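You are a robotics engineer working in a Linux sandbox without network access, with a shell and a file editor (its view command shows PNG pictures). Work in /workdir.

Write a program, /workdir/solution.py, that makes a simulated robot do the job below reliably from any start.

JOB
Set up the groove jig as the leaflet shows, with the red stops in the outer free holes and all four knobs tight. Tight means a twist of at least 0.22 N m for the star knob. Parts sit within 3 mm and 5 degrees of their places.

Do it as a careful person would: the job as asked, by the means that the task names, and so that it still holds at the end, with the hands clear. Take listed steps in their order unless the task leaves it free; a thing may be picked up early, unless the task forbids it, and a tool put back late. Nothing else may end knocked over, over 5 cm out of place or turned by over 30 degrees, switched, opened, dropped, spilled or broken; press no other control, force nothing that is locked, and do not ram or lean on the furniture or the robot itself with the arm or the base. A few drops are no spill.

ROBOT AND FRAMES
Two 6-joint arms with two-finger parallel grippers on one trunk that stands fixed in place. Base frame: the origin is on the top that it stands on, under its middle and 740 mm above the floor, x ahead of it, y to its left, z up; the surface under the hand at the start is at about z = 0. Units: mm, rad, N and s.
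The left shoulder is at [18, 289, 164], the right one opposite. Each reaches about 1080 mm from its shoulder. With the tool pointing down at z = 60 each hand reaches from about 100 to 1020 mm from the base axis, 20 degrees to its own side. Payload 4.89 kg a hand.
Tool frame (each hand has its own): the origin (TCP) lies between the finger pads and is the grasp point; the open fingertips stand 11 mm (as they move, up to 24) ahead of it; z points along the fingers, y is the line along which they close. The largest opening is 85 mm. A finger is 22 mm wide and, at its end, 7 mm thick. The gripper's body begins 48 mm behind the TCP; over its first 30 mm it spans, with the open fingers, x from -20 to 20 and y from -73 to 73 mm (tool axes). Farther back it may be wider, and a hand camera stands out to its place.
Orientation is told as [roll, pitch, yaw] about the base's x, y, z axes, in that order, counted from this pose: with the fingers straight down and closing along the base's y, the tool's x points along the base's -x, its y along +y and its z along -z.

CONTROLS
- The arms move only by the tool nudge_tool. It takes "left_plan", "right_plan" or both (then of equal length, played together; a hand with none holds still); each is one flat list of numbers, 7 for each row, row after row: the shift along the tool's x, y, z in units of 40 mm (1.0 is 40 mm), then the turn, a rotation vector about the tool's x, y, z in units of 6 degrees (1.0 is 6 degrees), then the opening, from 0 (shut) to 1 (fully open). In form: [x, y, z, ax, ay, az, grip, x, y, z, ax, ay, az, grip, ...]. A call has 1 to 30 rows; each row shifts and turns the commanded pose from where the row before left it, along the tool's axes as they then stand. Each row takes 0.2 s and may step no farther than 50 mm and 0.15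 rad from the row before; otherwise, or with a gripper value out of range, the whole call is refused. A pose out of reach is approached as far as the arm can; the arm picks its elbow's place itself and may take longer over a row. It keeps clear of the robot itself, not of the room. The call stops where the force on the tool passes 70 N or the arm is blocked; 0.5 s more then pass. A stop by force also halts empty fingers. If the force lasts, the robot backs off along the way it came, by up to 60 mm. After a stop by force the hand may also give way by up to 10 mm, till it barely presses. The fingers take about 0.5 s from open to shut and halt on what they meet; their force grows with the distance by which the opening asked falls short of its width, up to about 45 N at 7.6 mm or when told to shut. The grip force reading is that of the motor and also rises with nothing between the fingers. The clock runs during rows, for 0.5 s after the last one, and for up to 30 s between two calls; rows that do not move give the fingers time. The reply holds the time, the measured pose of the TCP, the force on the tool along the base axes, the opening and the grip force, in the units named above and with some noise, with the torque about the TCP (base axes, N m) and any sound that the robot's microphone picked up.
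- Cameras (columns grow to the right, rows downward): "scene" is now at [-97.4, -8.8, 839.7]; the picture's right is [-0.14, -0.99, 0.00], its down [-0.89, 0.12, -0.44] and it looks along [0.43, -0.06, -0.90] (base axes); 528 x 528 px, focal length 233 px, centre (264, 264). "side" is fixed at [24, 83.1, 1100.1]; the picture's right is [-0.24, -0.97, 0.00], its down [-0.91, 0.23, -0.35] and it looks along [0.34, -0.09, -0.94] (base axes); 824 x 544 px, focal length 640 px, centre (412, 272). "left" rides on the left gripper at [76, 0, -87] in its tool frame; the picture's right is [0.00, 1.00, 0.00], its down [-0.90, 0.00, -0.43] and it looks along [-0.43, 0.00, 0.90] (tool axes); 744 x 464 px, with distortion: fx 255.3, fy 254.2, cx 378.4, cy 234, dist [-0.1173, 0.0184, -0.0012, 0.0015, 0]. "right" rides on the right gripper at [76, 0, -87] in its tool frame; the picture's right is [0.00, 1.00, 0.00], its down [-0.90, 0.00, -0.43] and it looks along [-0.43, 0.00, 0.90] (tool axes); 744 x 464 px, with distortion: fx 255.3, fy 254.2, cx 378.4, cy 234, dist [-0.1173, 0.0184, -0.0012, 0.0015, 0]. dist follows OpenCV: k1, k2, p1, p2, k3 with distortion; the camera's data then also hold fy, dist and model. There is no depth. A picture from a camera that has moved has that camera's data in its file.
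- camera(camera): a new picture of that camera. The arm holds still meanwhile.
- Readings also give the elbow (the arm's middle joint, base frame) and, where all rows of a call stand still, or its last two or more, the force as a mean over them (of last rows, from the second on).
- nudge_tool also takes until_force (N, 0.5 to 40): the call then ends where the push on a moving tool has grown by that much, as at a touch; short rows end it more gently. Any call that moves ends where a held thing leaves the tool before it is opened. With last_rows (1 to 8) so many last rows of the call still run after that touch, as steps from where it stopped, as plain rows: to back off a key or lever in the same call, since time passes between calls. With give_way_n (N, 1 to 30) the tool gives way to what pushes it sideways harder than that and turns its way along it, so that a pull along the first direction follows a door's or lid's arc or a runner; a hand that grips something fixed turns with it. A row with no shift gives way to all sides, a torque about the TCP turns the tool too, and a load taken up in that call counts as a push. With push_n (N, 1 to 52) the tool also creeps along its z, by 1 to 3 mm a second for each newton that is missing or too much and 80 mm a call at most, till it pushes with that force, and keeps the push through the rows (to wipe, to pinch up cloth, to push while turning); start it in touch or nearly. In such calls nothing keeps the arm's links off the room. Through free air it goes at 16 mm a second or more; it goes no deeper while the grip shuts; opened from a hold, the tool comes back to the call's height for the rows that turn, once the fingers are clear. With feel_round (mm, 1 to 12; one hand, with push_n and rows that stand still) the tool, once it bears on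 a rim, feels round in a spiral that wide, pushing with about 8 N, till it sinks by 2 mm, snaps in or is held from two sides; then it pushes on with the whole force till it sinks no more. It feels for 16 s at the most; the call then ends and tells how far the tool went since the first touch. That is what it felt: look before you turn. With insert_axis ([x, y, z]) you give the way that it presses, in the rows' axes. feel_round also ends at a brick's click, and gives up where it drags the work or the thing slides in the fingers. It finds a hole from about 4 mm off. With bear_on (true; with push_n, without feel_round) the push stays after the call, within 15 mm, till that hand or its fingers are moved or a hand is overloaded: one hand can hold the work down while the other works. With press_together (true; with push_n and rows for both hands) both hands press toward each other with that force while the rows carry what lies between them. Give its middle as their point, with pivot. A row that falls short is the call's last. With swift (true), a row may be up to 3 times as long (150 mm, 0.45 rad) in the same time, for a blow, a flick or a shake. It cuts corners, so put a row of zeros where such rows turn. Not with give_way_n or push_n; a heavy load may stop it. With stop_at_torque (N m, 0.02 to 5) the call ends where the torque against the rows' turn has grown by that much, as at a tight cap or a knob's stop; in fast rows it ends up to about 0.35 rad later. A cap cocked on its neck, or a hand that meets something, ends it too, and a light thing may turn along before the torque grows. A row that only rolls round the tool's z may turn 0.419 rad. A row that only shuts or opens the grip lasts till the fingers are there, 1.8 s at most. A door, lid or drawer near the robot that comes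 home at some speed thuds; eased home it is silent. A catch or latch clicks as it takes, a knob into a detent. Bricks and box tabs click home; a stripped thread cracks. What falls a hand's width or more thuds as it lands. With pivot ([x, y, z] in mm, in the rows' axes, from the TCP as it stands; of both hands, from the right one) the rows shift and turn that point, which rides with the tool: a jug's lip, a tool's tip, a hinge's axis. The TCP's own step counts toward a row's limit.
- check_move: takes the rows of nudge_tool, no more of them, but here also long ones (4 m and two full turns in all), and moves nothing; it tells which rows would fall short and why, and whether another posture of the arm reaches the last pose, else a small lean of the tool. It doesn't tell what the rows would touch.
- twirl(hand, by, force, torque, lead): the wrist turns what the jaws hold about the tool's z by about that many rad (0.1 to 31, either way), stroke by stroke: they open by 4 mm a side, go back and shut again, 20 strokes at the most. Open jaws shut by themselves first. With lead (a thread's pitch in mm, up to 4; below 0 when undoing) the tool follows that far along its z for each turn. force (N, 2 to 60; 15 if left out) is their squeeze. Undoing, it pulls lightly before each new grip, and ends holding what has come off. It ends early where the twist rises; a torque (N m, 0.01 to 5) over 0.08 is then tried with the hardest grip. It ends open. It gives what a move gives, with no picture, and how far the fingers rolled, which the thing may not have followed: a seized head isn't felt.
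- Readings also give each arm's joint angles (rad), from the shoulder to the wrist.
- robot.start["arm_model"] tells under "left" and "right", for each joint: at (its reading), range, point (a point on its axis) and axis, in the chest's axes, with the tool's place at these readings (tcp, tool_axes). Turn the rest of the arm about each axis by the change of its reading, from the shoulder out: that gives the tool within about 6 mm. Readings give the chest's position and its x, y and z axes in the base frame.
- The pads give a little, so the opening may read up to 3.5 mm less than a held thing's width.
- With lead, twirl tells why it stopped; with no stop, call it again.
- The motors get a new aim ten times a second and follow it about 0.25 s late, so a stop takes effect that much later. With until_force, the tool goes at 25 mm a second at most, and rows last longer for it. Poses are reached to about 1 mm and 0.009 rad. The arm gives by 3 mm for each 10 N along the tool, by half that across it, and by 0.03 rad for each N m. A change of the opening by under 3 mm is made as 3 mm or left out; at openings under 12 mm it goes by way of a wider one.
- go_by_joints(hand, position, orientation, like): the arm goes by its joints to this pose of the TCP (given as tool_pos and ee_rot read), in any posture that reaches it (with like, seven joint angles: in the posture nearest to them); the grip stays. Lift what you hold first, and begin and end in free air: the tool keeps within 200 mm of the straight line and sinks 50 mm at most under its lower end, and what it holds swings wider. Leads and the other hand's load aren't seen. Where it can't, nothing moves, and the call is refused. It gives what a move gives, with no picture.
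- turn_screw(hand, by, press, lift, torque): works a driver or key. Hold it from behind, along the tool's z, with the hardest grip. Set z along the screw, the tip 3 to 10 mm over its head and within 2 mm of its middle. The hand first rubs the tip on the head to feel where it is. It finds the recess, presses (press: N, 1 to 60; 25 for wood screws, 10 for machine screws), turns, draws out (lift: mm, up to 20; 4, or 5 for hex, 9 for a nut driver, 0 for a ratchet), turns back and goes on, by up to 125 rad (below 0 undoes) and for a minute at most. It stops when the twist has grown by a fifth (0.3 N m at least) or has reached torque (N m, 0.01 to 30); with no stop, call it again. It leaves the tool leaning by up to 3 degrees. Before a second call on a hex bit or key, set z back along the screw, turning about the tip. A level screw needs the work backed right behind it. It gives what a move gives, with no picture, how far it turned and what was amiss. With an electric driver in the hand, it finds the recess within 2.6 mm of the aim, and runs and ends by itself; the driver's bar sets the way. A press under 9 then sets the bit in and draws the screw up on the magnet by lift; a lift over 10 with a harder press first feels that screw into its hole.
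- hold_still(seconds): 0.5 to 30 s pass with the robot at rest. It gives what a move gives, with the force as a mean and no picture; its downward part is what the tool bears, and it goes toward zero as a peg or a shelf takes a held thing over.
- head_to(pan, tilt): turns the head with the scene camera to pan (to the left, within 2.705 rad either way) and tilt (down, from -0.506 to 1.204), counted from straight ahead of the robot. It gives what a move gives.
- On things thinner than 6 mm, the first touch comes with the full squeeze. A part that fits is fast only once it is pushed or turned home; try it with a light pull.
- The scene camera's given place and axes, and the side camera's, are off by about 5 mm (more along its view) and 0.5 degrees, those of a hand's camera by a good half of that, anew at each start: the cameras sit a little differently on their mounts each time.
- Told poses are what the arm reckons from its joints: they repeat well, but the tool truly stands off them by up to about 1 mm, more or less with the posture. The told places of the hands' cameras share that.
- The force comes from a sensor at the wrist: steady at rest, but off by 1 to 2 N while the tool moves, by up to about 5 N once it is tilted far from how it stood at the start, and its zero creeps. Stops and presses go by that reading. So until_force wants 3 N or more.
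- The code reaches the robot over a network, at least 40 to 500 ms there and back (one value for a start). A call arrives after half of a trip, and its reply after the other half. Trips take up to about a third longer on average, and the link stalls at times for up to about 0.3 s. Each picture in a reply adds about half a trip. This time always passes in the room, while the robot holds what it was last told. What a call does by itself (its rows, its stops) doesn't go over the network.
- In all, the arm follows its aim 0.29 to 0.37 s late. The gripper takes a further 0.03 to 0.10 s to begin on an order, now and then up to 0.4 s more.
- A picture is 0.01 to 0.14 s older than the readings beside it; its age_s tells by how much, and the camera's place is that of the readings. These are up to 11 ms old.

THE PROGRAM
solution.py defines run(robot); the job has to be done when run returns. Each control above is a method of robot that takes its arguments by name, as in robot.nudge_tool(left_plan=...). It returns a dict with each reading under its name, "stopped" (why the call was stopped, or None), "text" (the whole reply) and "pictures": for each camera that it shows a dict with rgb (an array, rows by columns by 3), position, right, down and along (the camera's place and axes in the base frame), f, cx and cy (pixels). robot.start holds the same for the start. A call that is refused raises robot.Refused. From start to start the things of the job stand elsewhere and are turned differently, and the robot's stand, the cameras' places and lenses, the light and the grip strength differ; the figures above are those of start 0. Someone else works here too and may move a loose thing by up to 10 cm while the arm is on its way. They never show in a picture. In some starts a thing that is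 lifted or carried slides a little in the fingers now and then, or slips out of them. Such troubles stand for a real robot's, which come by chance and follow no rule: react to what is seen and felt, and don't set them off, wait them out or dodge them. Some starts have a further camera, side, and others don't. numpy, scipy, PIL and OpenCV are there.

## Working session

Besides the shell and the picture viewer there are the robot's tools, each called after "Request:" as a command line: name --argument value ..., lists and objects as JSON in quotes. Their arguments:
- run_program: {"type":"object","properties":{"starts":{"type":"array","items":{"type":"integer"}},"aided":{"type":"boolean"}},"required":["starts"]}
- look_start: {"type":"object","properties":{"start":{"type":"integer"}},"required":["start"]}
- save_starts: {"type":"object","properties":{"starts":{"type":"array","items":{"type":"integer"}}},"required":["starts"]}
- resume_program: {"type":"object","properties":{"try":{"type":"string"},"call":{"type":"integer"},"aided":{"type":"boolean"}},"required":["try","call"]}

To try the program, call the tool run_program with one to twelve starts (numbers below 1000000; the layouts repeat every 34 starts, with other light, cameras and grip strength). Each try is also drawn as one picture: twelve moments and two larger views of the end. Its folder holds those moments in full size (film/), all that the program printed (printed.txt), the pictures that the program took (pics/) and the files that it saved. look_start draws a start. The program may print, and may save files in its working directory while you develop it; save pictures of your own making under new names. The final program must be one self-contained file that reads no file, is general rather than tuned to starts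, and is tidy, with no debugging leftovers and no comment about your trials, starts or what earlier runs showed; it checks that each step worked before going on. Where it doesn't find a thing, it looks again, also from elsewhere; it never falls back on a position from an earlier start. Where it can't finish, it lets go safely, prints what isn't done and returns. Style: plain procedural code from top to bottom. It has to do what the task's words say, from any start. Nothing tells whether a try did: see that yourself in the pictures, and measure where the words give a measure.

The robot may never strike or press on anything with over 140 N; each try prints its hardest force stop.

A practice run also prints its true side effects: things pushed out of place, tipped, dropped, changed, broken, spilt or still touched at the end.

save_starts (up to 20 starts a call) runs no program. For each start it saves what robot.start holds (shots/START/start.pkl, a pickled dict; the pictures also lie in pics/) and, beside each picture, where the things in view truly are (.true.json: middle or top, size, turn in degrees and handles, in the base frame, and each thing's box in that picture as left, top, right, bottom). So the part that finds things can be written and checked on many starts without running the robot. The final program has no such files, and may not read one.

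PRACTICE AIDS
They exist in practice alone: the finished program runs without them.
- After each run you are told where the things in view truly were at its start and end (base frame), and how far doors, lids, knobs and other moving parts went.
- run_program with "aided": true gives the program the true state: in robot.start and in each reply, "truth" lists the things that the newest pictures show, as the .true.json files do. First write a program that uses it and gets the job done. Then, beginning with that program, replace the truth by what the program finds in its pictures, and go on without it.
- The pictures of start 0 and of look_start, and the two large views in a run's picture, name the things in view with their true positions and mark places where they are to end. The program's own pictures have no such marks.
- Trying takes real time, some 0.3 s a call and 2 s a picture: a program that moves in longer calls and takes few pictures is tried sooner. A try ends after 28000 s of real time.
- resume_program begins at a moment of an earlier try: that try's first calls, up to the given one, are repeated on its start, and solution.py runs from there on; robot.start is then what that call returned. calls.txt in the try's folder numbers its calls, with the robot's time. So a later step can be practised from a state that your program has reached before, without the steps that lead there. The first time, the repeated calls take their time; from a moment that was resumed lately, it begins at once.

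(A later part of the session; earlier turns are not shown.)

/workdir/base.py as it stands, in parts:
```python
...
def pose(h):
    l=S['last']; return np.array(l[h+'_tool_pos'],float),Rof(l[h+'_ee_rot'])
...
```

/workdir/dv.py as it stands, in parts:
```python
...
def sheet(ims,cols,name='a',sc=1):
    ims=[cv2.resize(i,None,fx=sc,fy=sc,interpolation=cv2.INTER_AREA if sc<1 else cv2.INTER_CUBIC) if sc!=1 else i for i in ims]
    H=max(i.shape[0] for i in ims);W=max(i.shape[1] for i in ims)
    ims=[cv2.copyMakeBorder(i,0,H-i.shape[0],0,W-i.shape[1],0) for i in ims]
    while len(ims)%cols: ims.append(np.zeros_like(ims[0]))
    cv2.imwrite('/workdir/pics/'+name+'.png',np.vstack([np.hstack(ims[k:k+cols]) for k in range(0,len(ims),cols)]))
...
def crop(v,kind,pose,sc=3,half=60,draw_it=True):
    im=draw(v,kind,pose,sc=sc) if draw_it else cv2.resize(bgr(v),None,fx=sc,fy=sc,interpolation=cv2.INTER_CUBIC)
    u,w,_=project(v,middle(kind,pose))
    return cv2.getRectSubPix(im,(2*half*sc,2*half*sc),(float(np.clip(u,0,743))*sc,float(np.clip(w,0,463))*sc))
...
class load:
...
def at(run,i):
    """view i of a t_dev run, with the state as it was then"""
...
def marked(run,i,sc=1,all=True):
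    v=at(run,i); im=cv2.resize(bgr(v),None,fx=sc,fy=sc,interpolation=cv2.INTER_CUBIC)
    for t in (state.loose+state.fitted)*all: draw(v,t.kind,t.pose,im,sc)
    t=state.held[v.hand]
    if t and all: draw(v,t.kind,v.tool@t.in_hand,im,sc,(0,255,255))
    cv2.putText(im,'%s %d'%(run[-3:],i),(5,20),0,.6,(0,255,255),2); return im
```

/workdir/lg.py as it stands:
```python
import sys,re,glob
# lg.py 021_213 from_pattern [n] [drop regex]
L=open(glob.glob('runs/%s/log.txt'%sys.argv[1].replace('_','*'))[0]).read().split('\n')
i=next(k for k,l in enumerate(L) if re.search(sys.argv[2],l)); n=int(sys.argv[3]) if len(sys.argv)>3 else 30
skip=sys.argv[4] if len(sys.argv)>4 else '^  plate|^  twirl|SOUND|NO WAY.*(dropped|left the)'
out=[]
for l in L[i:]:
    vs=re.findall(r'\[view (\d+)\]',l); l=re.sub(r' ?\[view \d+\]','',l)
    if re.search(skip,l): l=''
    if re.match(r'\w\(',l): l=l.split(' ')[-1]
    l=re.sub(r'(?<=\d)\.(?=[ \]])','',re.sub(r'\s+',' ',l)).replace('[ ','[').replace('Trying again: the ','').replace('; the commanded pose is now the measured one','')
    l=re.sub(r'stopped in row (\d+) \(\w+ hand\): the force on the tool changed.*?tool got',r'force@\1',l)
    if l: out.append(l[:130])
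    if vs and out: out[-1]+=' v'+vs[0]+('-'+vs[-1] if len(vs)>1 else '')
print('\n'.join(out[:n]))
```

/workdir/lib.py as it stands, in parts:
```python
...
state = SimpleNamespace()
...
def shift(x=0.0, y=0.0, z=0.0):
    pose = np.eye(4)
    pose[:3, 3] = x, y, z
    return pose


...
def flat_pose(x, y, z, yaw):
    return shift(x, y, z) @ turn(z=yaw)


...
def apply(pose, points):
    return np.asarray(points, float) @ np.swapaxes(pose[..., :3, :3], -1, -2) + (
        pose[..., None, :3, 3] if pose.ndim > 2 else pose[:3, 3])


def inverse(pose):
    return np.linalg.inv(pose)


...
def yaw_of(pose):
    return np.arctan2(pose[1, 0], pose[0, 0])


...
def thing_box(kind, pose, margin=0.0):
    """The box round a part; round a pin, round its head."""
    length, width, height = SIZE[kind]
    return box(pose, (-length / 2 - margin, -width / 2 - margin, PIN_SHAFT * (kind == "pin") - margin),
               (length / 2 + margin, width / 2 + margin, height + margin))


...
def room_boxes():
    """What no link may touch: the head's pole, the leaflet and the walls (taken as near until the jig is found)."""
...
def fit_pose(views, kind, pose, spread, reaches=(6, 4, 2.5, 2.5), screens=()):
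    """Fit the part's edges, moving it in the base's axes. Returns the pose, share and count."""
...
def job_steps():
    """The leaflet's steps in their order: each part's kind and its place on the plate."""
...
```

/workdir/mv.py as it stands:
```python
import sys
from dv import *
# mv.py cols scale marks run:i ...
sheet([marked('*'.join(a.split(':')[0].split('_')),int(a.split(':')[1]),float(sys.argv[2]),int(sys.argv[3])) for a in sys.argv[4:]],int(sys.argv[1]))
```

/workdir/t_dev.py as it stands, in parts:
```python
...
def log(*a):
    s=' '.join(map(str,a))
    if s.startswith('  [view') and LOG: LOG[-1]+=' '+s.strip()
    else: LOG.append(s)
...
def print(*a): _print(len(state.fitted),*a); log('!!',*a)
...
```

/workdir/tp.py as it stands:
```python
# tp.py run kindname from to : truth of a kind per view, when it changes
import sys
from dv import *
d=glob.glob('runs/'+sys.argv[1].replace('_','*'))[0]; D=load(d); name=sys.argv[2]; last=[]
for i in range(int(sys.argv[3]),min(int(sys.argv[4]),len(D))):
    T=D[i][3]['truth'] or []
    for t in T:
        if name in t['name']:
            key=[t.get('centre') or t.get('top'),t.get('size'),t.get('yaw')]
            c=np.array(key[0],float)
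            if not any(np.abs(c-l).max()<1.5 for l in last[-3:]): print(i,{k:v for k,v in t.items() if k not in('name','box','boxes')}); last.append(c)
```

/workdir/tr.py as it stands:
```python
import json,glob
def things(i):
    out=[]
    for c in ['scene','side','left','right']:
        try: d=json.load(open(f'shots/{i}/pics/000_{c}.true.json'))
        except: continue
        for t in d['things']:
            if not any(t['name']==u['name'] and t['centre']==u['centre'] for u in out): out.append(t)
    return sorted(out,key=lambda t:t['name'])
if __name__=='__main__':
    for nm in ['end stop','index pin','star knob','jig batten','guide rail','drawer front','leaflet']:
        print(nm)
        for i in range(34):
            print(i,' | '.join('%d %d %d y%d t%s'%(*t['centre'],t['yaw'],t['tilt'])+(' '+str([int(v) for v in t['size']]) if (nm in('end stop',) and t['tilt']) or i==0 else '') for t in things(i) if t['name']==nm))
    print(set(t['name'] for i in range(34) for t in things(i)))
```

```bash
cd /workdir && cat > d1.py <<'E'
from dv import *
import sys
np.set_printoptions(suppress=True,linewidth=170)
for d in sorted(glob.glob('/workdir/runs/023_*')):
    r=os.path.basename(d); D=load(d); L=open(d+'/log.txt').read().split('\n')
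    i0=[i for i,l in enumerate(L) if re.match(r'# \d+ stop',l)]
    if not i0: continue
    ids=[int(x) for l in L[i0[0]:] if l.startswith('  seat ') for x in re.findall(r'view (\d+)',l)[-2:]][:6]
    ids+=[int(x) for l in L[:i0[0]] if l.startswith('  twirl') or l.startswith('  torque') for x in re.findall(r'view (\d+)',l)[-2:]]
    V=[at(r,i) for i in ids[::-1]]; out=[]; H=[]
    for t in state.fitted:
        if t.kind!='rail': continue
        scr=room_boxes()+[thing_box(k.kind,k.pose,2) for k in state.fitted if k.kind in('knob','pin')]+[thing_box('stop',state.plate@P,4) for k,P in job_steps()[-2:]]
        p,s,n=fit_pose(V,'rail',t.pose,(1,1,.2,0,0,.005),(3,2.5,2),scr)
        h=apply(inverse(state.plate)@p,[(x,0,0) for x in (-150,-92,92,150)]); h=h[np.argsort(h[:,1])]; H.append(h)
        out.append('%.2f x%s y%.1f'%(s,(h[[0,3],0]-62*np.sign(h[0,0])).round(2),h[:,1].mean()))
    print(r[-3:],' '.join(out),'spacing-124 at -92,+92:',(np.abs(H[0]-H[1])[1:3,0]-124).round(2),flush=True)
E
python3 d1.py; python3 lg.py 023_293 'stop t=' 75 '^  twirl|SOUND|plate' | tail -66
```

```text
274 0.90 x[ 0.89 -0.4 ] y-0.2 0.88 x[-0.27  0.62] y0.7 spacing-124 at -92,+92: [ 0.74 -0.6 ]
276 0.83 x[-0.32 -1.07] y0.1 0.90 x[ 0.51 -0.57] y0.0 spacing-124 at -92,+92: [-0.77 -0.57]
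283 0.92 x[-0.09  1.37] y0.0 0.87 x[-0.49  0.41] y-0.2 spacing-124 at -92,+92: [0.51 0.85]
289 0.93 x[-0.75  0.2 ] y-0.6 0.93 x[-0.43 -0.35] y-0.3 spacing-124 at -92,+92: [-0.15  0.38]
291 0.97 x[0.29 0.2 ] y-0.2 0.94 x[-0.69 -0.36] y0.1 spacing-124 at -92,+92: [0.89 0.64]
293 0.89 x[-0.8   0.09] y-0.2 0.92 x[ 0.81 -0.21] y0.3 spacing-124 at -92,+92: [-1.24 -0.07]
294 0.90 x[ 0.34 -1.05] y-0.1 0.92 x[-0.46 -0.31] y-0.6 spacing-124 at -92,+92: [ 0.5  -0.44]
298 0.80 x[-0.36  0.32] y-0.5 0.89 x[-0.85 -0.11] y0.2 spacing-124 at -92,+92: [0.48 0.44]
299 0.95 x[ 0.26 -0.36] y-0.2 0.95 x[0.56 0.58] y-0.4 spacing-124 at -92,+92: [-0.43 -0.82]
304 0.97 x[0.11 0.6 ] y0.6 0.95 x[ 0.6  -0.19] y0.5 spacing-124 at -92,+92: [-0.24  0.55]
305 0.94 x[0.65 0.93] y0.2 0.94 x[-0.04  0.72] y-0.0 spacing-124 at -92,+92: [0.6  0.31]
pick stop right [546 -235 22] 0.78 [0.2 -0.5 0 ] 0.0 tilt 0.0 cost 0.82
 grasp 18.0 [-0 0.3 0.6] [0.1, 0.5, -0.9] v100
 held 0.95 0.95 [0.08 0.11 0.56] [-0 -0.001 0.001] v101
 held 0.96 0.96 [0.29 0.19 -0.37] [-0 -0.005 0.001]
 lower None [-0.1 0 3.9] [-3.1 -2.6 11.1 0.11 -0.05 -0.22]
 lower None [-0.1 0.1 3.9] [-2.8 -2.5 11.2 0.16 -0.05 -0.1 ] v102
 held 0.94 0.94 [0.23 0.12 0.15] [-0 -0 0]
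 lower None [0.2 -0.2 2.5] [-0.3 0.1 7.5 -0.05 0.3 0.04]
 lower None [0.3 -0.6 2.1] [-0.1 0.2 7.3 -0.02 0.56 0.06] v103
 held 0.94 0.94 [0.05 -0.08 -0.14] [0 -0 0]
 lower None [0.9 -0.1 6.9] [-1.7 -1.9 16.5 -0.07 -0.45 -0.07]
 lower None [1.2 0.3 6.7] [-1.8 -1.7 17.3 -0.07 -0.37 -0.04] v104
 held 0.96 0.96 [-0.23 -0.24 -0.15] [0 -0.001 -0.001]
 lower None [0.5 -0.3 2.3] [0.6 -0.9 5.9 0.07 0.13 0.05]
 lower None [1.5 -0.3 1.1] [3.6 -1.7 3.9 0.05 0.13 0.13] v105
 held 0.94 0.94 [0.07 0.32 -0.42] [-0 0.003 -0 ]
 lower None [0.3 -0 9.2] [-0.7 -0.8 21.2 -0.01 0.65 0.12]
 lower None [0.9 0.1 8.7] [-2.9 0.2 20.4 -0.04 -0.12 0 ] v106
 held 0.94 0.94 [0.17 0.01 -0.08] [-0 0 -0.001] v107
 held 0.96 0.96 [0.29 -0.14 -0.21] [0 0.002 -0.001]
 lower None [0.1 -0.5 1.6] [1.3 0.2 3.5 0.04 -0.05 0.02]
 lower None [-0 -1 1.5] [1.5 -0.8 3.9 -0.04 -0.04 -0.05]
!! stop does not go in. v108
 held 0.95 0.95 [-0.74 -0.11 0.4 ] [0 -0.003 0.001]
 put down [243.3 -120.5 16.6] True v109-112
pick stop right [243 -121 9] 0.78 [0.1 0.3 -0 ] 0.003 tilt 0.0 cost 0.83
 grasp 18.0 [0.2 -0.2 0.5] [0.7, 0.1, -0.2] v113
 held 0.95 0.95 [0.37 0.13 0.63] [-0 0.003 -0.001] v114
 held 0.95 0.95 [0.46 0.02 -0.37] [0 -0.004 -0.001]
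 lower None [-0.3 0.2 3.9] [-3.3 0.7 10.6 0.12 -0.05 -0.01]
 lower None [-0.4 0.2 3.8] [-3.3 0.6 10.8 0.18 -0.15 -0.01] v115
 held 0.96 0.96 [0.34 0.19 -0.23] [-0 -0.005 -0 ]
 lower None [-0.4 -0.3 4.2] [-3.7 -2.1 10.8 0 -0.16 0.01]
 lower None [-0.4 -0.2 4.1] [-3.8 -1.8 11.1 0.01 -0.22 0.03] v116
 held 0.96 0.96 [-0.11 -0.2 0.35] [0 -0.004 -0.001]
 lower None [-0.4 -0.4 7 ] [-2.9 -2.2 18.3 -0.01 0.17 0 ]
 lower None [-0.5 -0.2 6.9] [-4.6 -1.9 18.8 -0.09 -0.19 -0.06] v117
 held 0.95 0.95 [-0.08 0.15 -0.03] [-0 -0.004 -0.001]
 lower None [0.6 0.3 2.1] [1.3 0.1 3.7 -0.05 -0.33 0.03]
 lower None [0.9 0.1 1.4] [6.2 -0.7 3.3 -0.04 0.12 0.07]
 seat stopped in row 7 (ri [2 -0.6 0.1] [3.8 0.7 -0.5 -0.06 0.06 0.01] v118-119
 seated 0.88 95 [0.08 -0.86 3.77] [8.9 1.6] (np.float32(0.0), np.float32(-2.5))
!! stop does not sit in its place. v120-123
pick stop right [395 -69 52] 0.93 [0.3 0 -1.6] 0.096 tilt 0.07 cost 0.84
 grasp 18.4 [0.1 0.1 0.8] [0.2, 0.8, -0.7] v124
 held 0.93 0.93 [0.11 -0.02 -0.36] [-0 -0.008 0.002] v125
 held 0.96 0.96 [0.32 -0.08 -0.67] [-0 -0.001 0 ]
 lower None [-0.2 0.7 4.3] [-2.2 -0.9 10.4 -0.06 -0.14 -0.07]
 lower None [-0.3 0.7 4.2] [-1.5 -1.1 10.8 -0.03 0.03 0 ] v126
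 held 0.94 0.94 [-0.01 -0.05 0.18] [-0 -0.003 -0 ]
 lower None [-0.2 0.1 3.6] [-0.5 -1.9 8.7 0.04 0.26 -0.03]
 lower None [0.1 0 2.6] [0.2 -0.7 6.9 0.09 0.56 -0.08] v127
 held 0.96 0.96 [0.23 -0.09 0.09] [0 0.003 0.001]
 lower None [0.9 0.1 6.9] [0 -1 13.7 -0.07 -0.45 -0.1 ]
 lower None [1 0.3 6.5] [2.7 -0.8 13.3 0.13 0.18 -0.03] v128
 held 0.96 0.96 [-0.24 0.38 -0.44] [-0 0.002 0.001]
 lower None [0.5 0.3 1.5] [2.3 -0.5 1.9 0.1 0.06 0.05]
 seat stopped in row 6 (ri [1.4 0.1 2 ] [4.7 0.7 0.5 -0.14 0.28 0.05] v129-130
 seated 0.91 98 [0.06 0.06 3.75] [1.2 8.6] (np.float32(0.0), np.float32(-2.5))
!! stop does not sit in its place. v131-134
pick stop right [395 -69 51] 0.94 [0.4 0.8 -0.4] 0.082 tilt 0.07 cost 0.84
 grasp 18.0 [-0.1 -0.1 -0.4] [1.2, 0.4, -0.3] v135
 held 0.97 0.97 [0.06 -0.16 -0.53] [0 -0.006 0.003] v136
 held 0.99 0.99 [0.17 0.27 -0.24] [-0 -0.003 0.001]
 lower None [0.2 -0 2.4] [0.4 -0.6 6.4 -0.05 0.41 -0.01]
 lower None [0.3 -0.3 2 ] [-0.2 0.4 5.3 -0.05 0.42 -0.09] v137
```

```bash
cd /workdir; cat > rails.py <<'E'
from dv import *
import sys
np.set_printoptions(suppress=True,linewidth=170)
def spacing(V,stops):
    """rail offsets from the same pictures, relative to each other"""
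    H=[]
    for t in state.fitted:
        if t.kind!='rail': continue
        scr=room_boxes()+[thing_box(k,state.plate@P,3) for k,P in job_steps() if k in('knob','pin') or (k=='stop' and stops)]
        p,s,n=fit_pose(V,'rail',flat_pose(*t.pose[:2,3],37,yaw_of(t.pose)),(1,1,.1,0,0,.005),(3,2.5,2),scr)
        h=apply(inverse(state.plate)@p,[(x,0,0) for x in (-150,-92,92,150)]); h=h[np.argsort(h[:,1])]; H.append(h)
    return ' '.join('x%s y%4.1f'%((h[[0,3],0]-62*np.sign(h[0,0])).round(1),h[:,1].mean()) for h in H)+' sp%s'%((np.abs(H[0]-H[1])[1:3,0]-124).round(1))
for d in sorted(glob.glob('/workdir/runs/%s_*'%sys.argv[1])):
    r=os.path.basename(d); D=load(d); L=open(d+'/log.txt').read().split('\n')
    i0=[i for i,l in enumerate(L) if re.match(r'# \d+ stop',l)]; k0=[i for i,l in enumerate(L) if re.match(r'# \d+ knob',l)]
    if not i0: continue
    before=[int(x) for l in L[:k0[0]] if l.startswith('  seat ') for x in re.findall(r'view (\d+)',l)[-2:]][-2:]
    after=[int(x) for l in L[:i0[0]] if l.startswith('  twirl') or l.startswith('  torque') for x in re.findall(r'view (\d+)',l)[-2:]]
    B=[at(r,i) for i in before]; A=[at(r,i) for i in after]
    print(r[-3:],spacing(B,0),'|',spacing(A,0),flush=True)
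E
python3 rails.py 023
```

```text
274 x[ 1.2 -0.1] y-0.1 x[-0.3  0.2] y 0.5 sp[1.1 0. ] | x[ 1.1 -0. ] y-0.3 x[-0.3  0.5] y 0.5 sp[ 1.  -0.2]
276 x[0.2 0.1] y-0.3 x[-0.2 -0.3] y-0.5 sp[0.4 0.4] | x[ 0.4 -0.4] y 0.0 x[ 0.6 -0.8] y-0.3 sp[-0.1  0.3]
283 x[0.1 1.2] y 0.0 x[-0.5  0.7] y-0.3 sp[0.6 0.6] | x[0.1 1.2] y 0.2 x[-0.6  0.4] y 0.1 sp[0.7 0.8]
289 x[1.4 1.2] y-0.5 x[0.5 0.5] y-0.5 sp[0.8 0.7] | x[-0.1  0.2] y-0.5 x[-0.3 -0.4] y-0.1 sp[0.2 0.5]
291 x[ 0.3 -0. ] y-0.8 x[-0.3 -0.5] y-0.3 sp[0.5 0.5] | x[0.6 0.3] y-0.3 x[-1.1 -0.2] y 0.2 sp[1.4 0.8]
293 x[-0.1  0.7] y-0.4 x[ 0.9 -0.2] y 0.2 sp[-0.6  0.6] | x[-0.7  0.5] y-0.5 x[ 0.6 -0.2] y 0.5 sp[-0.9  0.3]
294 x[-0.1 -0.9] y 0.2 x[-0.8 -1.4] y-0.3 sp[0.7 0.5] | x[ 0.5 -0.2] y-0.2 x[-0.5 -0.3] y-0.7 sp[0.8 0.3]
298 x[-1.  -0.4] y-0.8 x[-1.7 -1. ] y 0.1 sp[0.6 0.6] | x[-0.4  0.4] y-0.4 x[-0.8 -0.1] y 0.2 sp[0.4 0.4]
299 x[0.8 0.2] y-0.5 x[0.4 1. ] y-0.4 sp[ 0.2 -0.5] | x[ 0.7 -0.2] y-0.0 x[0.6 0.5] y-0.4 sp[-0.1 -0.5]
304 x[1.2 0.9] y-0.6 x[ 0.4 -0. ] y-0.6 sp[0.9 0.9] | x[0.9 0.7] y 0.6 x[ 0.7 -0.3] y 0.6 sp[0.3 0.8]
305 x[0.7 0.5] y 0.2 x[-1.1  0.1] y 0.1 sp[1.5 0.7] | x[1. 1.] y 0.1 x[-0.3  0.6] y 0.4 sp[1.1 0.6]
```

```bash
cd /workdir && python3 lg.py 023_277 'pin t=' 110 '^  twirl|SOUND|plate|front' | tail -102 | cut -c1-125; python3 tp.py 023_277 pin 40 140 | cut -c1-110
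```

```text
 seated 0.7 61 [0.24 0.09 1.54] [1.6 1.6] False
# 193 pin t=277 real=368 v43-44
pick pin right [628 -241 0] 0.78 [-0.2 0.1 0 ] 0.009 tilt 0.0 cost 0.06
 grasp 17.2 [-0.6 0.1 0.6] [-0.3, -0.2, 0.2] v45
 held 0.5 0.5 [-0.18 -0.13 -0.61] [-0 0.011 -0 ] v46
 held 0.64 0.64 [0.33 0.21 -0.02] [-0.001 0.011 -0 ] v47
 held 0.64 0.64 [0.21 0.16 -0.35] [-0.001 0.013 0 ] v48
 held 0.69 0.69 [0.06 -0.09 -0.25] [0 0.008 -0 ]
 lower stopped in row 7 (ri [-0.4 -0 22.2] [0.1 0.1 -0.6 0.05 -0.03 0 ] v49
 held 0.6 0.6 [0.22 -0.11 -0.86] [-0 0.015 0 ]
 lower stopped in row 6 (ri [1.5 1.3 19.9] [3.4 0.7 -18.4 0.04 -0.18 0.02] v50
 held 0.82 0.56 [3.5 -0.22 -5.28] [-0.001 0.012 -0 ] v51
 held 0.82 0.82 [-0.04 0.24 -0.24] [-0.001 0.001 0 ] v52
 held 0.82 0.82 [-0.05 0.06 -0.11] [-0 -0.001 0 ] v53
 held 0.85 0.85 [0.09 0.12 0.02] [-0 -0.001 0 ]
 lower stopped in row 6 (ri [2.2 2.2 23.8] [4.2 3.1 -26.4 0.27 -0.33 -0.01] v54
 held 0.76 0.76 [-0.24 -0.07 -1.06] [0 0.013 -0 ]
!! pin has slid in the fingers. v55
 held 0.61 0.61 [0.56 -0.16 -0.12] [0 0.008 -0 ]
 put down [363.6 -188.4 33.2] True v56-57
pick pin right [364 -188 0] 0.8 [30.8 -44.3 9 ] 1.571 tilt 1.57 cost 0.0
!! pin does not lie as it was thought to. v58-59
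pick pin right [394 -233 9] 0.63 [0.2 -0.1 0 ] 0.019 tilt 0.53 cost 4.9
 NO GRASP force@10 28.4 [0.4 0.3 17.7]
!! right hand got no grip on the pin. v60-61
pick pin right [395 -233 9] 0.64 [2.6 -1 -0 ] 0.058 tilt 0.53 cost 4.84
 NO GRASP force@12 28.4 [0.5 0.1 10.8]
!! right hand got no grip on the pin. v62-63
pick pin left [397 -234 9] 0.78 [-3.4 1.3 -0 ] 0.069 tilt 0.53 cost 4.83
 NO GRASP force@12 28.1 [-0.2 -0.6 7.8]
!! left hand got no grip on the pin. v64-65
pick pin left [394 -233 9] 0.67 [-0 0.4 -0 ] 0.008 tilt 0.53 cost 5.81
 NO GRASP force@12 28.1 [0 -0.5 6.5]
!! left hand got no grip on the pin. v66-67
pick pin left [394 -232 9] 0.84 [0.3 -0.5 0 ] 0.015 tilt 0.53 cost 5.81
 NO GRASP force@12 28.1 [1.1 -0.8 4.9]
!! left hand got no grip on the pin. v68-69
pick pin left [394 -233 9] 0.68 [0.1 0.3 -0 ] 0.007 tilt 0.53 cost 6.45
 NO GRASP force@12 28.1 [0.3 -1 3.6]
!! left hand got no grip on the pin. v70-71
pick pin left [394 -232 9] 0.87 [-0.4 -0.2 0 ] 0.005 tilt 0.53 cost 6.47
 grasp 17.5 [0.1 0.5 0.9] [0.3, -0.6, 4.8] v72
 held 0.47 0.47 [-0.7 -0.16 -0.84] [0.001 -0.019 0.001] v73
 held 0.48 0.48 [-0.05 0.1 -0.26] [-0 -0.012 -0 ]
 lower None [-1 -0.9 8.1] [-1.8 0.9 21.1 0.41 0.2 -0.03]
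 lower None [-0.9 -1.2 6.6] [-1 0.5 18.1 0.36 0.17 -0.03] v74
 held 0.62 0.34 [5.93 0 -5.56] [-0.001 -0.024 -0.001] v75
 held 0.57 0.57 [0.17 0.03 0.14] [-0 -0.005 -0.001]
 lower stopped in row 7 (le [-0.5 -1.1 11 ] [0.3 -0.8 -3.1 -0.07 -0.05 -0.07] v76
 held 0.53 0.53 [0.58 -0.26 0.39] [0 -0.001 -0.001] v77
 held 0.57 0.57 [0.55 0.06 0.3 ] [-0 -0.005 -0 ]
 lower stopped in row 6 (le [0.1 -0.4 11.7] [1.6 -0.2 -0.4 0.01 -0.05 -0.01] v78
 held 0.68 0.68 [0.49 -0.09 -0.24] [0 -0.019 -0 ]
!! pin has slid in the fingers. v79
 held 0.78 0.78 [0.38 0.07 -0.22] [-0 -0.006 -0 ]
 put down [183.7 -17.7 30.9] True v80-81
pick pin right [184 -18 0] 0.79 [-0.1 0.4 0 ] 0.006 tilt 0.0 cost 0.0
 grasp 17.2 [-0.8 -0 0.1] [-1.0, -0.7, 0.4] v82
 held 0.57 0.57 [0.27 -0.08 -0.31] [0 0.008 -0 ] v83
 held 0.67 0.67 [0.01 0.18 -0.26] [-0.001 0.008 -0 ]
 lower stopped in row 7 (ri [1.8 1.6 12.3] [-0.5 0.4 -0.8 0 -0.14 0.02] v84
 held 0.74 0.74 [0.43 -0.12 -0.55] [-0 0.02 -0 ]
 lower stopped in row 6 (ri [1.2 0.5 12.7] [-1.8 -1.3 0 -0.02 0 -0.01] v85
 held 0.68 0.68 [0.36 0.09 -0.56] [0 0.022 -0 ]
 lower stopped in row 6 (ri [1.4 0.7 12.9] [-1.2 0.1 0.1 -0.03 0.11 0.01] v86
 held 0.66 0.66 [0.04 -0.04 -0.63] [0 0.01 -0 ]
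 lower stopped in row 6 (ri [0.8 0.6 13 ] [1.7 0 0 -0.04 0.03 -0.01] v87
 held 0.65 0.65 [0.52 0.08 -0.43] [-0.001 0.014 0 ]
 lower stopped in row 6 (ri [0.9 0.4 13 ] [-1.3 0 -0.3 -0.04 0.06 0 ] v88
 held 0.72 0.72 [0.4 -0.14 -0.42] [0 0.013 -0 ] v89
 held 0.77 0.77 [0.4 0.08 0.1 ] [-0 0.007 0 ]
 lower stopped in row 6 (ri [0.4 0.6 13.2] [2.2 -0.5 -1.3 0.04 -0.1 0.01]
!! pin does not go in. v90
 held 0.65 0.65 [0.07 -0.19 -0.56] [0.001 0.01 -0 ]
 put down [326.9 -179.6 31 ] True v91-94
pick pin right [333 -140 37] 0.52 [0 0 0] 0.0 tilt 0.0 cost 0.01
!! pin does not lie as it was thought to. v95-96
pick pin right [327 -180 0] 0.68 [-0.1 0.1 0 ] 0.007 tilt 0.0 cost 0.01
 grasp 17.2 [-1 0.1 0.1] [-0.9, -0.3, 0.4] v97
 held 0.65 0.65 [0.06 0.4 -0.51] [-0.001 0.01 -0 ] v98
 held 0.77 0.77 [0.2 -0.03 -0.04] [-0 0.004 -0 ]
 lower None [1.3 0.2 9.4] [-0.7 -2.8 19.6 -0.01 0.12 0.01]
 lower None [2 -0.3 9 ] [0.2 -1.6 19.9 0.01 0.02 -0.02] v99
 held 0.61 0.61 [0.14 -0.16 -0.77] [0.001 0.015 -0 ]
 lower None [1.3 -0.6 9.7] [-0.8 -2.1 20.9 -0.07 -0.07 0.02]
 lower None [1.6 -0.6 9.5] [0.4 -1.8 20.3 -0.02 -0.12 -0.01] v100
 held 0.65 0.65 [0.71 -0.06 -0.43] [0 0.018 -0 ] v101
 held 0.66 0.66 [0.09 0.21 -0.46] [-0.001 0.01 0 ]
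 lower None [1.5 0.1 10 ] [-1.1 -2.1 22 -0.18 0.11 0.02]
 lower None [2.1 -0 10.1] [-0.1 -1.7 22.1 -0.1 0.04 0.03] v102
 held 0.68 0.68 [0.61 -0.23 -0.51] [0 0.016 -0 ]
 lower None [0.7 -0.2 10.5] [-1.6 -2.2 22.5 -0.09 0.11 0.02]
 lower None [1.8 -0.2 10.4] [0.5 -1.3 22.1 -0.01 0.03 -0.02] v103
 held 0.72 0.72 [0.43 0.07 -0.69] [-0.001 0.014 0 ]
 lower None [0.7 -0.5 10.7] [-3.6 -3.4 22.6 -0.11 0.25 0.03]
 lower None [1.6 -0.5 10.7] [-3.1 -2.9 22.4 -0.12 0.22 0 ] v104
 held 0.66 0.66 [0.53 -0.12 -0.42] [0 0.013 -0 ] v105
 held 0.74 0.74 [0.03 -0.04 -0.11] [-0 0.002 0 ]
 lower None [0.3 -0.4 11.3] [-1.9 -2.3 22.4 -0.07 0.04 0.03]
 lower None [1.3 -0.4 11.2] [0.1 -1 21.3 -0.04 -0.05 -0.01]
!! pin does not go in. v106
 held 0.72 0.72 [0.38 0.03 -0.18] [-0 0.007 0 ]
40 {'centre': [627.0, -241.0, 29.0], 'size': [18.0, 18.0, 58.0], 'yaw': -22.0, 'tilt': 0, 'foot_top_z': [0.0, 
40 {'centre': [346.0, 141.0, 72.0], 'size': [18.0, 18.0, 58.0], 'yaw': 41.0, 'tilt': 1, 'foot_top_z': [43.0, 1
41 {'centre': [346.0, 141.0, 37.0], 'size': [18.0, 18.0, 58.0], 'yaw': 41.0, 'tilt': 0, 'foot_top_z': [8.0, 66
45 {'centre': [346.0, -92.0, 97.0], 'size': [18.0, 18.0, 58.0], 'yaw': -42.0, 'tilt': 0, 'foot_top_z': [68.0, 
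46 {'centre': [346.0, -93.0, 81.0], 'size': [18.0, 18.0, 58.0], 'yaw': -42.0, 'tilt': 0, 'foot_top_z': [52.0, 
49 {'centre': [346.0, -94.0, 79.0], 'size': [18.0, 18.0, 58.0], 'yaw': -44.0, 'tilt': 3, 'foot_top_z': [49.0, 
49 {'centre': [346.0, 141.0, 37.0], 'size': [18.0, 18.0, 58.0], 'yaw': 41.0, 'tilt': 0, 'foot_top_z': [8.0, 66
54 {'centre': [348.0, -92.0, 79.0], 'size': [18.0, 18.0, 58.0], 'yaw': -46.0, 'tilt': 12, 'foot_top_z': [48.0,
55 {'centre': [364.0, -188.0, 50.0], 'size': [18.0, 18.0, 58.0], 'yaw': -21.0, 'tilt': 10, 'foot_top_z': [20.0
56 {'centre': [408.0, -208.0, 9.0], 'size': [18.0, 18.0, 58.0], 'yaw': -30.0, 'tilt': 90, 'foot_top_z': [-3.0,
56 {'centre': [346.0, 141.0, 37.0], 'size': [18.0, 18.0, 58.0], 'yaw': 41.0, 'tilt': 0, 'foot_top_z': [8.0, 66
72 {'centre': [347.0, -95.0, 97.0], 'size': [18.0, 18.0, 58.0], 'yaw': -30.0, 'tilt': 4, 'foot_top_z': [67.0, 
73 {'centre': [346.0, -94.0, 73.0], 'size': [18.0, 18.0, 58.0], 'yaw': -30.0, 'tilt': 2, 'foot_top_z': [44.0, 
74 {'centre': [346.0, -94.0, 75.0], 'size': [18.0, 18.0, 58.0], 'yaw': -31.0, 'tilt': 3, 'foot_top_z': [46.0, 
74 {'centre': [346.0, 141.0, 37.0], 'size': [18.0, 18.0, 58.0], 'yaw': 41.0, 'tilt': 0, 'foot_top_z': [8.0, 66
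75 {'centre': [345.0, -92.0, 70.0], 'size': [18.0, 18.0, 58.0], 'yaw': -31.0, 'tilt': 2, 'foot_top_z': [40.0, 
77 {'centre': [344.0, -90.0, 71.0], 'size': [18.0, 18.0, 58.0], 'yaw': -32.0, 'tilt': 2, 'foot_top_z': [41.0, 
79 {'centre': [182.0, -18.0, 52.0], 'size': [18.0, 18.0, 58.0], 'yaw': 59.0, 'tilt': 1, 'foot_top_z': [22.0, 8
79 {'centre': [346.0, 141.0, 37.0], 'size': [18.0, 18.0, 58.0], 'yaw': 41.0, 'tilt': 0, 'foot_top_z': [8.0, 66
80 {'centre': [183.0, -18.0, 29.0], 'size': [18.0, 18.0, 58.0], 'yaw': 59.0, 'tilt': 0, 'foot_top_z': [0.0, 58
82 {'centre': [345.0, -93.0, 98.0], 'size': [18.0, 18.0, 58.0], 'yaw': 28.0, 'tilt': 1, 'foot_top_z': [69.0, 1
83 {'centre': [347.0, -92.0, 73.0], 'size': [18.0, 18.0, 58.0], 'yaw': 28.0, 'tilt': 1, 'foot_top_z': [44.0, 1
83 {'centre': [346.0, 141.0, 37.0], 'size': [18.0, 18.0, 58.0], 'yaw': 41.0, 'tilt': 0, 'foot_top_z': [8.0, 66
87 {'centre': [349.0, -92.0, 72.0], 'size': [18.0, 18.0, 58.0], 'yaw': 30.0, 'tilt': 3, 'foot_top_z': [42.0, 1
88 {'centre': [343.0, -94.0, 71.0], 'size': [18.0, 18.0, 58.0], 'yaw': 30.0, 'tilt': 3, 'foot_top_z': [42.0, 1
89 {'centre': [351.0, -91.0, 71.0], 'size': [18.0, 18.0, 58.0], 'yaw': 30.0, 'tilt': 2, 'foot_top_z': [41.0, 1
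89 {'centre': [346.0, 141.0, 37.0], 'size': [18.0, 18.0, 58.0], 'yaw': 41.0, 'tilt': 0, 'foot_top_z': [8.0, 66
90 {'centre': [326.0, -180.0, 51.0], 'size': [18.0, 18.0, 58.0], 'yaw': 23.0, 'tilt': 3, 'foot_top_z': [22.0, 
91 {'centre': [326.0, -179.0, 29.0], 'size': [18.0, 18.0, 58.0], 'yaw': 23.0, 'tilt': 0, 'foot_top_z': [0.0, 5
97 {'centre': [346.0, -91.0, 96.0], 'size': [18.0, 18.0, 58.0], 'yaw': 30.0, 'tilt': 0, 'foot_top_z': [67.0, 1
97 {'centre': [346.0, 141.0, 37.0], 'size': [18.0, 18.0, 58.0], 'yaw': 41.0, 'tilt': 0, 'foot_top_z': [8.0, 66
98 {'centre': [347.0, -93.0, 73.0], 'size': [18.0, 18.0, 58.0], 'yaw': 30.0, 'tilt': 1, 'foot_top_z': [44.0, 1
101 {'centre': [344.0, -93.0, 73.0], 'size': [18.0, 18.0, 58.0], 'yaw': 29.0, 'tilt': 2, 'foot_top_z': [43.0, 
103 {'centre': [350.0, -94.0, 73.0], 'size': [18.0, 18.0, 58.0], 'yaw': 29.0, 'tilt': 4, 'foot_top_z': [43.0, 
103 {'centre': [346.0, 141.0, 37.0], 'size': [18.0, 18.0, 58.0], 'yaw': 41.0, 'tilt': 0, 'foot_top_z': [8.0, 6
104 {'centre': [342.0, -94.0, 72.0], 'size': [18.0, 18.0, 58.0], 'yaw': 30.0, 'tilt': 5, 'foot_top_z': [42.0, 
105 {'centre': [353.0, -94.0, 72.0], 'size': [18.0, 18.0, 58.0], 'yaw': 29.0, 'tilt': 4, 'foot_top_z': [42.0, 
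106 {'centre': [367.0, -195.0, 50.0], 'size': [18.0, 18.0, 58.0], 'yaw': 36.0, 'tilt': 5, 'foot_top_z': [20.0,
106 {'centre': [346.0, 141.0, 37.0], 'size': [18.0, 18.0, 58.0], 'yaw': 41.0, 'tilt': 0, 'foot_top_z': [8.0, 6
107 {'centre': [366.0, -195.0, 29.0], 'size': [18.0, 18.0, 58.0], 'yaw': 37.0, 'tilt': 0, 'foot_top_z': [0.0, 
111 {'centre': [346.0, -92.0, 98.0], 'size': [18.0, 18.0, 58.0], 'yaw': 60.0, 'tilt': 1, 'foot_top_z': [69.0, 
112 {'centre': [347.0, -93.0, 73.0], 'size': [18.0, 18.0, 58.0], 'yaw': 60.0, 'tilt': 0, 'foot_top_z': [44.0, 
112 {'centre': [346.0, 141.0, 37.0], 'size': [18.0, 18.0, 58.0], 'yaw': 41.0, 'tilt': 0, 'foot_top_z': [8.0, 6
115 {'centre': [344.0, -94.0, 73.0], 'size': [18.0, 18.0, 58.0], 'yaw': 59.0, 'tilt': 4, 'foot_top_z': [43.0, 
116 {'centre': [349.0, -93.0, 72.0], 'size': [18.0, 18.0, 58.0], 'yaw': 59.0, 'tilt': 3, 'foot_top_z': [42.0, 
117 {'centre': [351.0, -93.0, 69.0], 'size': [18.0, 18.0, 58.0], 'yaw': 59.0, 'tilt': 4, 'foot_top_z': [39.0, 
117 {'centre': [346.0, 141.0, 37.0], 'size': [18.0, 18.0, 58.0], 'yaw': 41.0, 'tilt': 0, 'foot_top_z': [8.0, 6
118 {'centre': [345.0, -93.0, 69.0], 'size': [18.0, 18.0, 58.0], 'yaw': 59.0, 'tilt': 5, 'foot_top_z': [39.0, 
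119 {'centre': [358.0, -181.0, 50.0], 'size': [18.0, 18.0, 58.0], 'yaw': 104.0, 'tilt': 6, 'foot_top_z': [19.0
120 {'centre': [403.0, -187.0, 9.0], 'size': [18.0, 18.0, 58.0], 'yaw': 82.0, 'tilt': 90, 'foot_top_z': [-2.0,
120 {'centre': [346.0, 141.0, 37.0], 'size': [18.0, 18.0, 58.0], 'yaw': 41.0, 'tilt': 0, 'foot_top_z': [8.0, 6
```

```bash
cd /workdir && cat > d1.py <<'E'
from dv import *
ims=[marked('023*277',i,2,m)[250:800,480:1040] for i,m in ((40,0),(46,0),(54,0),(83,0),(83,1))]
v=at('023*277',92); ims.append(crop(v,'pin',shift(346,-93,8),5,55,0))
sheet(ims,3); print('ok')
E
python3 d1.py; grep -n -m3 -A1 'lower stopped' runs/023_start277/log.txt | cut -c1-100; sed -n '205,222p' runs/023_start277/calls.txt | cut -c1-330
```

```text
ok
67:  lower stopped in row 7 (ri [-0.4 -0.  22.2] [ 0.1   0.1  -0.6   0.05 -0.03  0.  ] [view 49]
68-  held 0.6 0.6 [ 0.22 -0.11 -0.86] [-0.     0.015  0.   ]
--
71:  lower stopped in row 6 (ri [ 1.5  1.3 19.9] [  3.4    0.7  -18.4    0.04  -0.18   0.02] [view 5
72-  held 0.82 0.56 [ 3.5  -0.22 -5.28] [-0.001  0.012 -0.   ]
--
84:  lower stopped in row 6 (ri [ 2.2  2.2 23.8] [  4.2    3.1  -26.4    0.27  -0.33  -0.01] [view 5
85-  held 0.76 0.76 [-0.24 -0.07 -1.06] [ 0.     0.013 -0.   ]
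205 296.6 s nudge_tool
206 296.8 s check_move
207 301.4 s nudge_tool
208 302.3 s nudge_tool
209 302.3 s camera
210 304.4 s nudge_tool
211 304.5 s camera
212 305.9 s nudge_tool
213 305.9 s camera
214 307.3 s nudge_tool
215 307.4 s camera
216 308.9 s nudge_tool
217 310.9 s nudge_tool
218 312.0 s nudge_tool
219 312.1 s camera
220 313.4 s nudge_tool
221 315.2 s nudge_tool
222 316.3 s nudge_tool
```

View /workdir/pics/a.png

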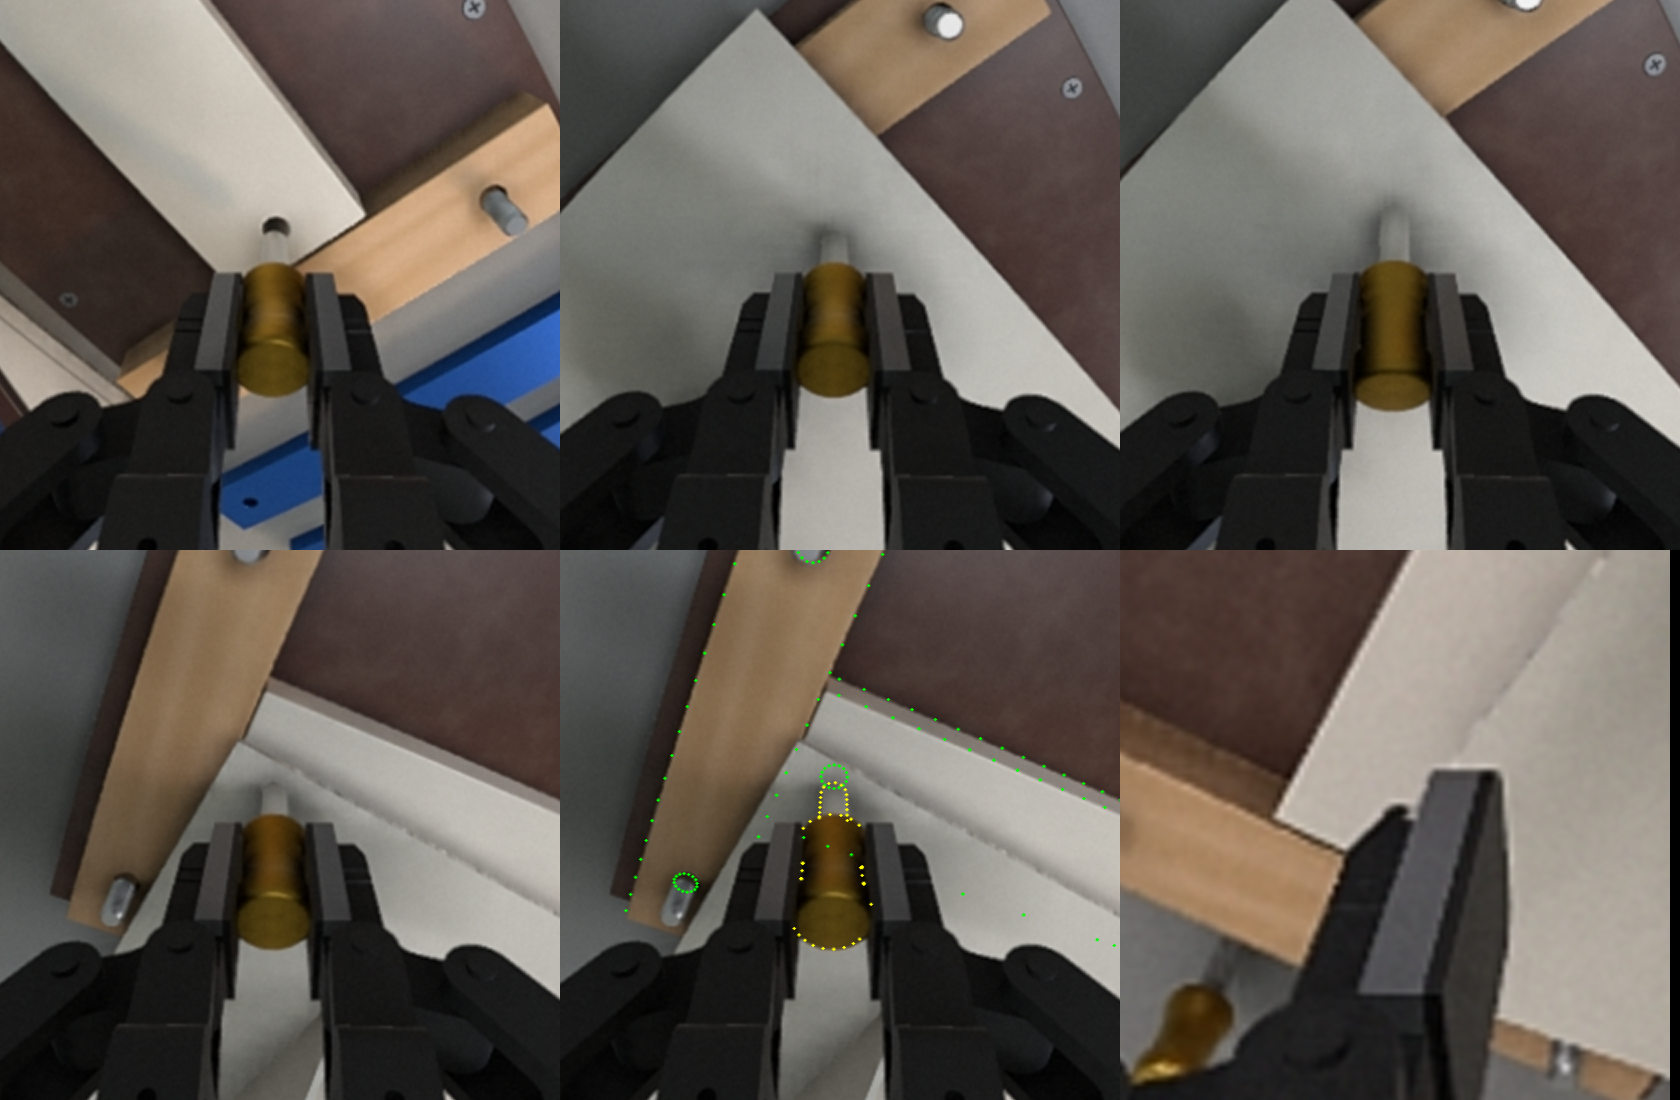

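View /workdir/runs/023_start277/film.png

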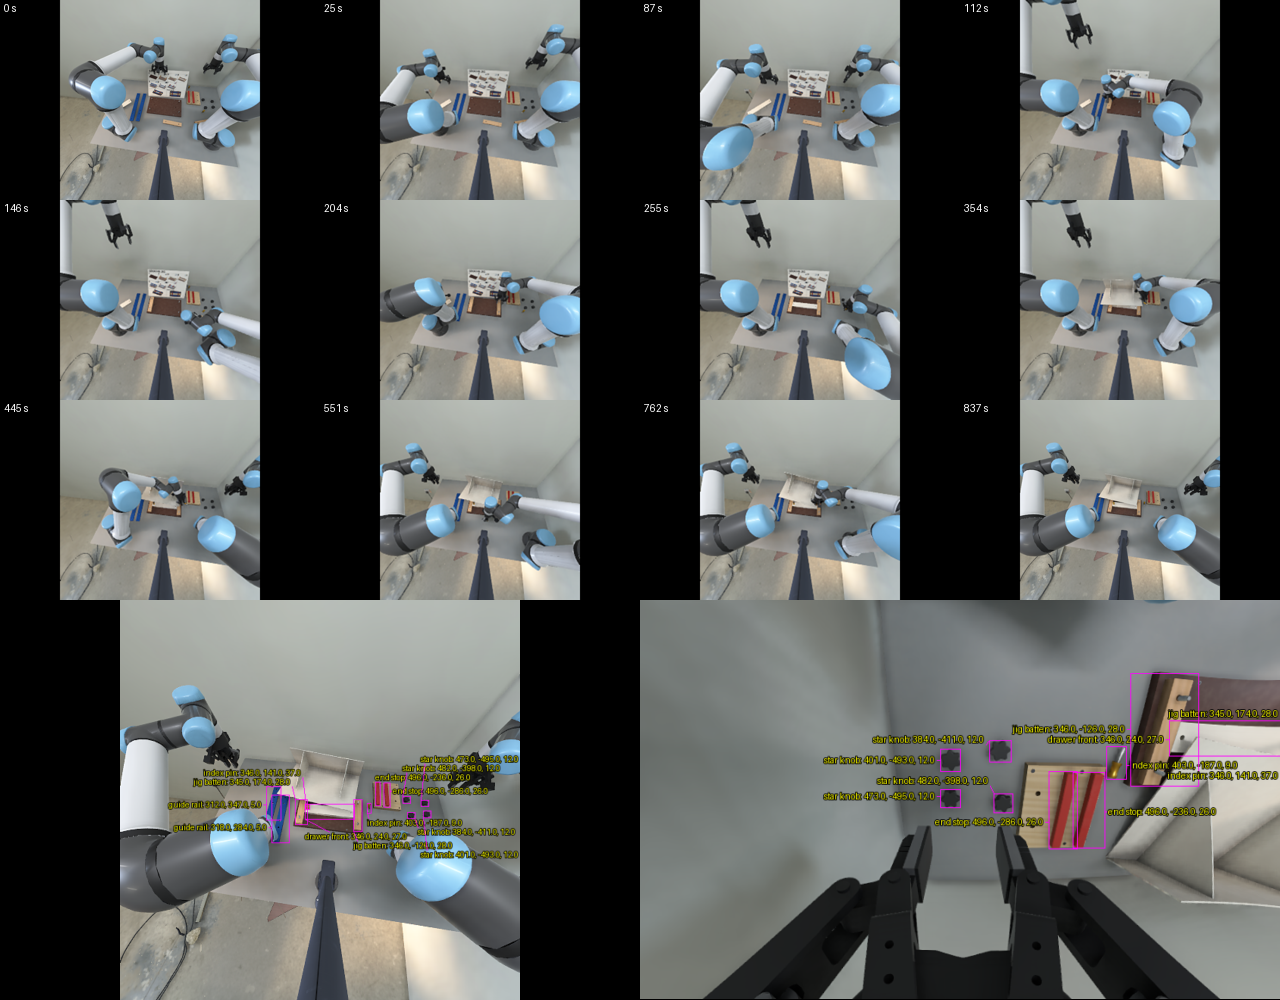

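```bash
cd /workdir && python3 mv.py 2 0.9 0 023_277:42 023_277:43 023_277:44 023_277:45 && sed -n '192,209p' runs/023_start277/calls.txt | tr '\n' ';'; grep -n SOUND runs/023_start277/log.txt | head -5
```

```text
192 277.1 s nudge_tool;193 277.1 s camera;194 279.3 s nudge_tool;195 279.5 s check_move;196 284.7 s nudge_tool;197 284.8 s check_move;198 286.0 s nudge_tool;199 286.1 s camera;200 287.4 s nudge_tool;201 287.5 s camera;202 290.4 s nudge_tool;203 293.4 s nudge_tool;204 294.7 s nudge_tool;205 296.6 s nudge_tool;206 296.8 s check_move;207 301.4 s nudge_tool;208 302.3 s nudge_tool;209 302.3 s camera;
```

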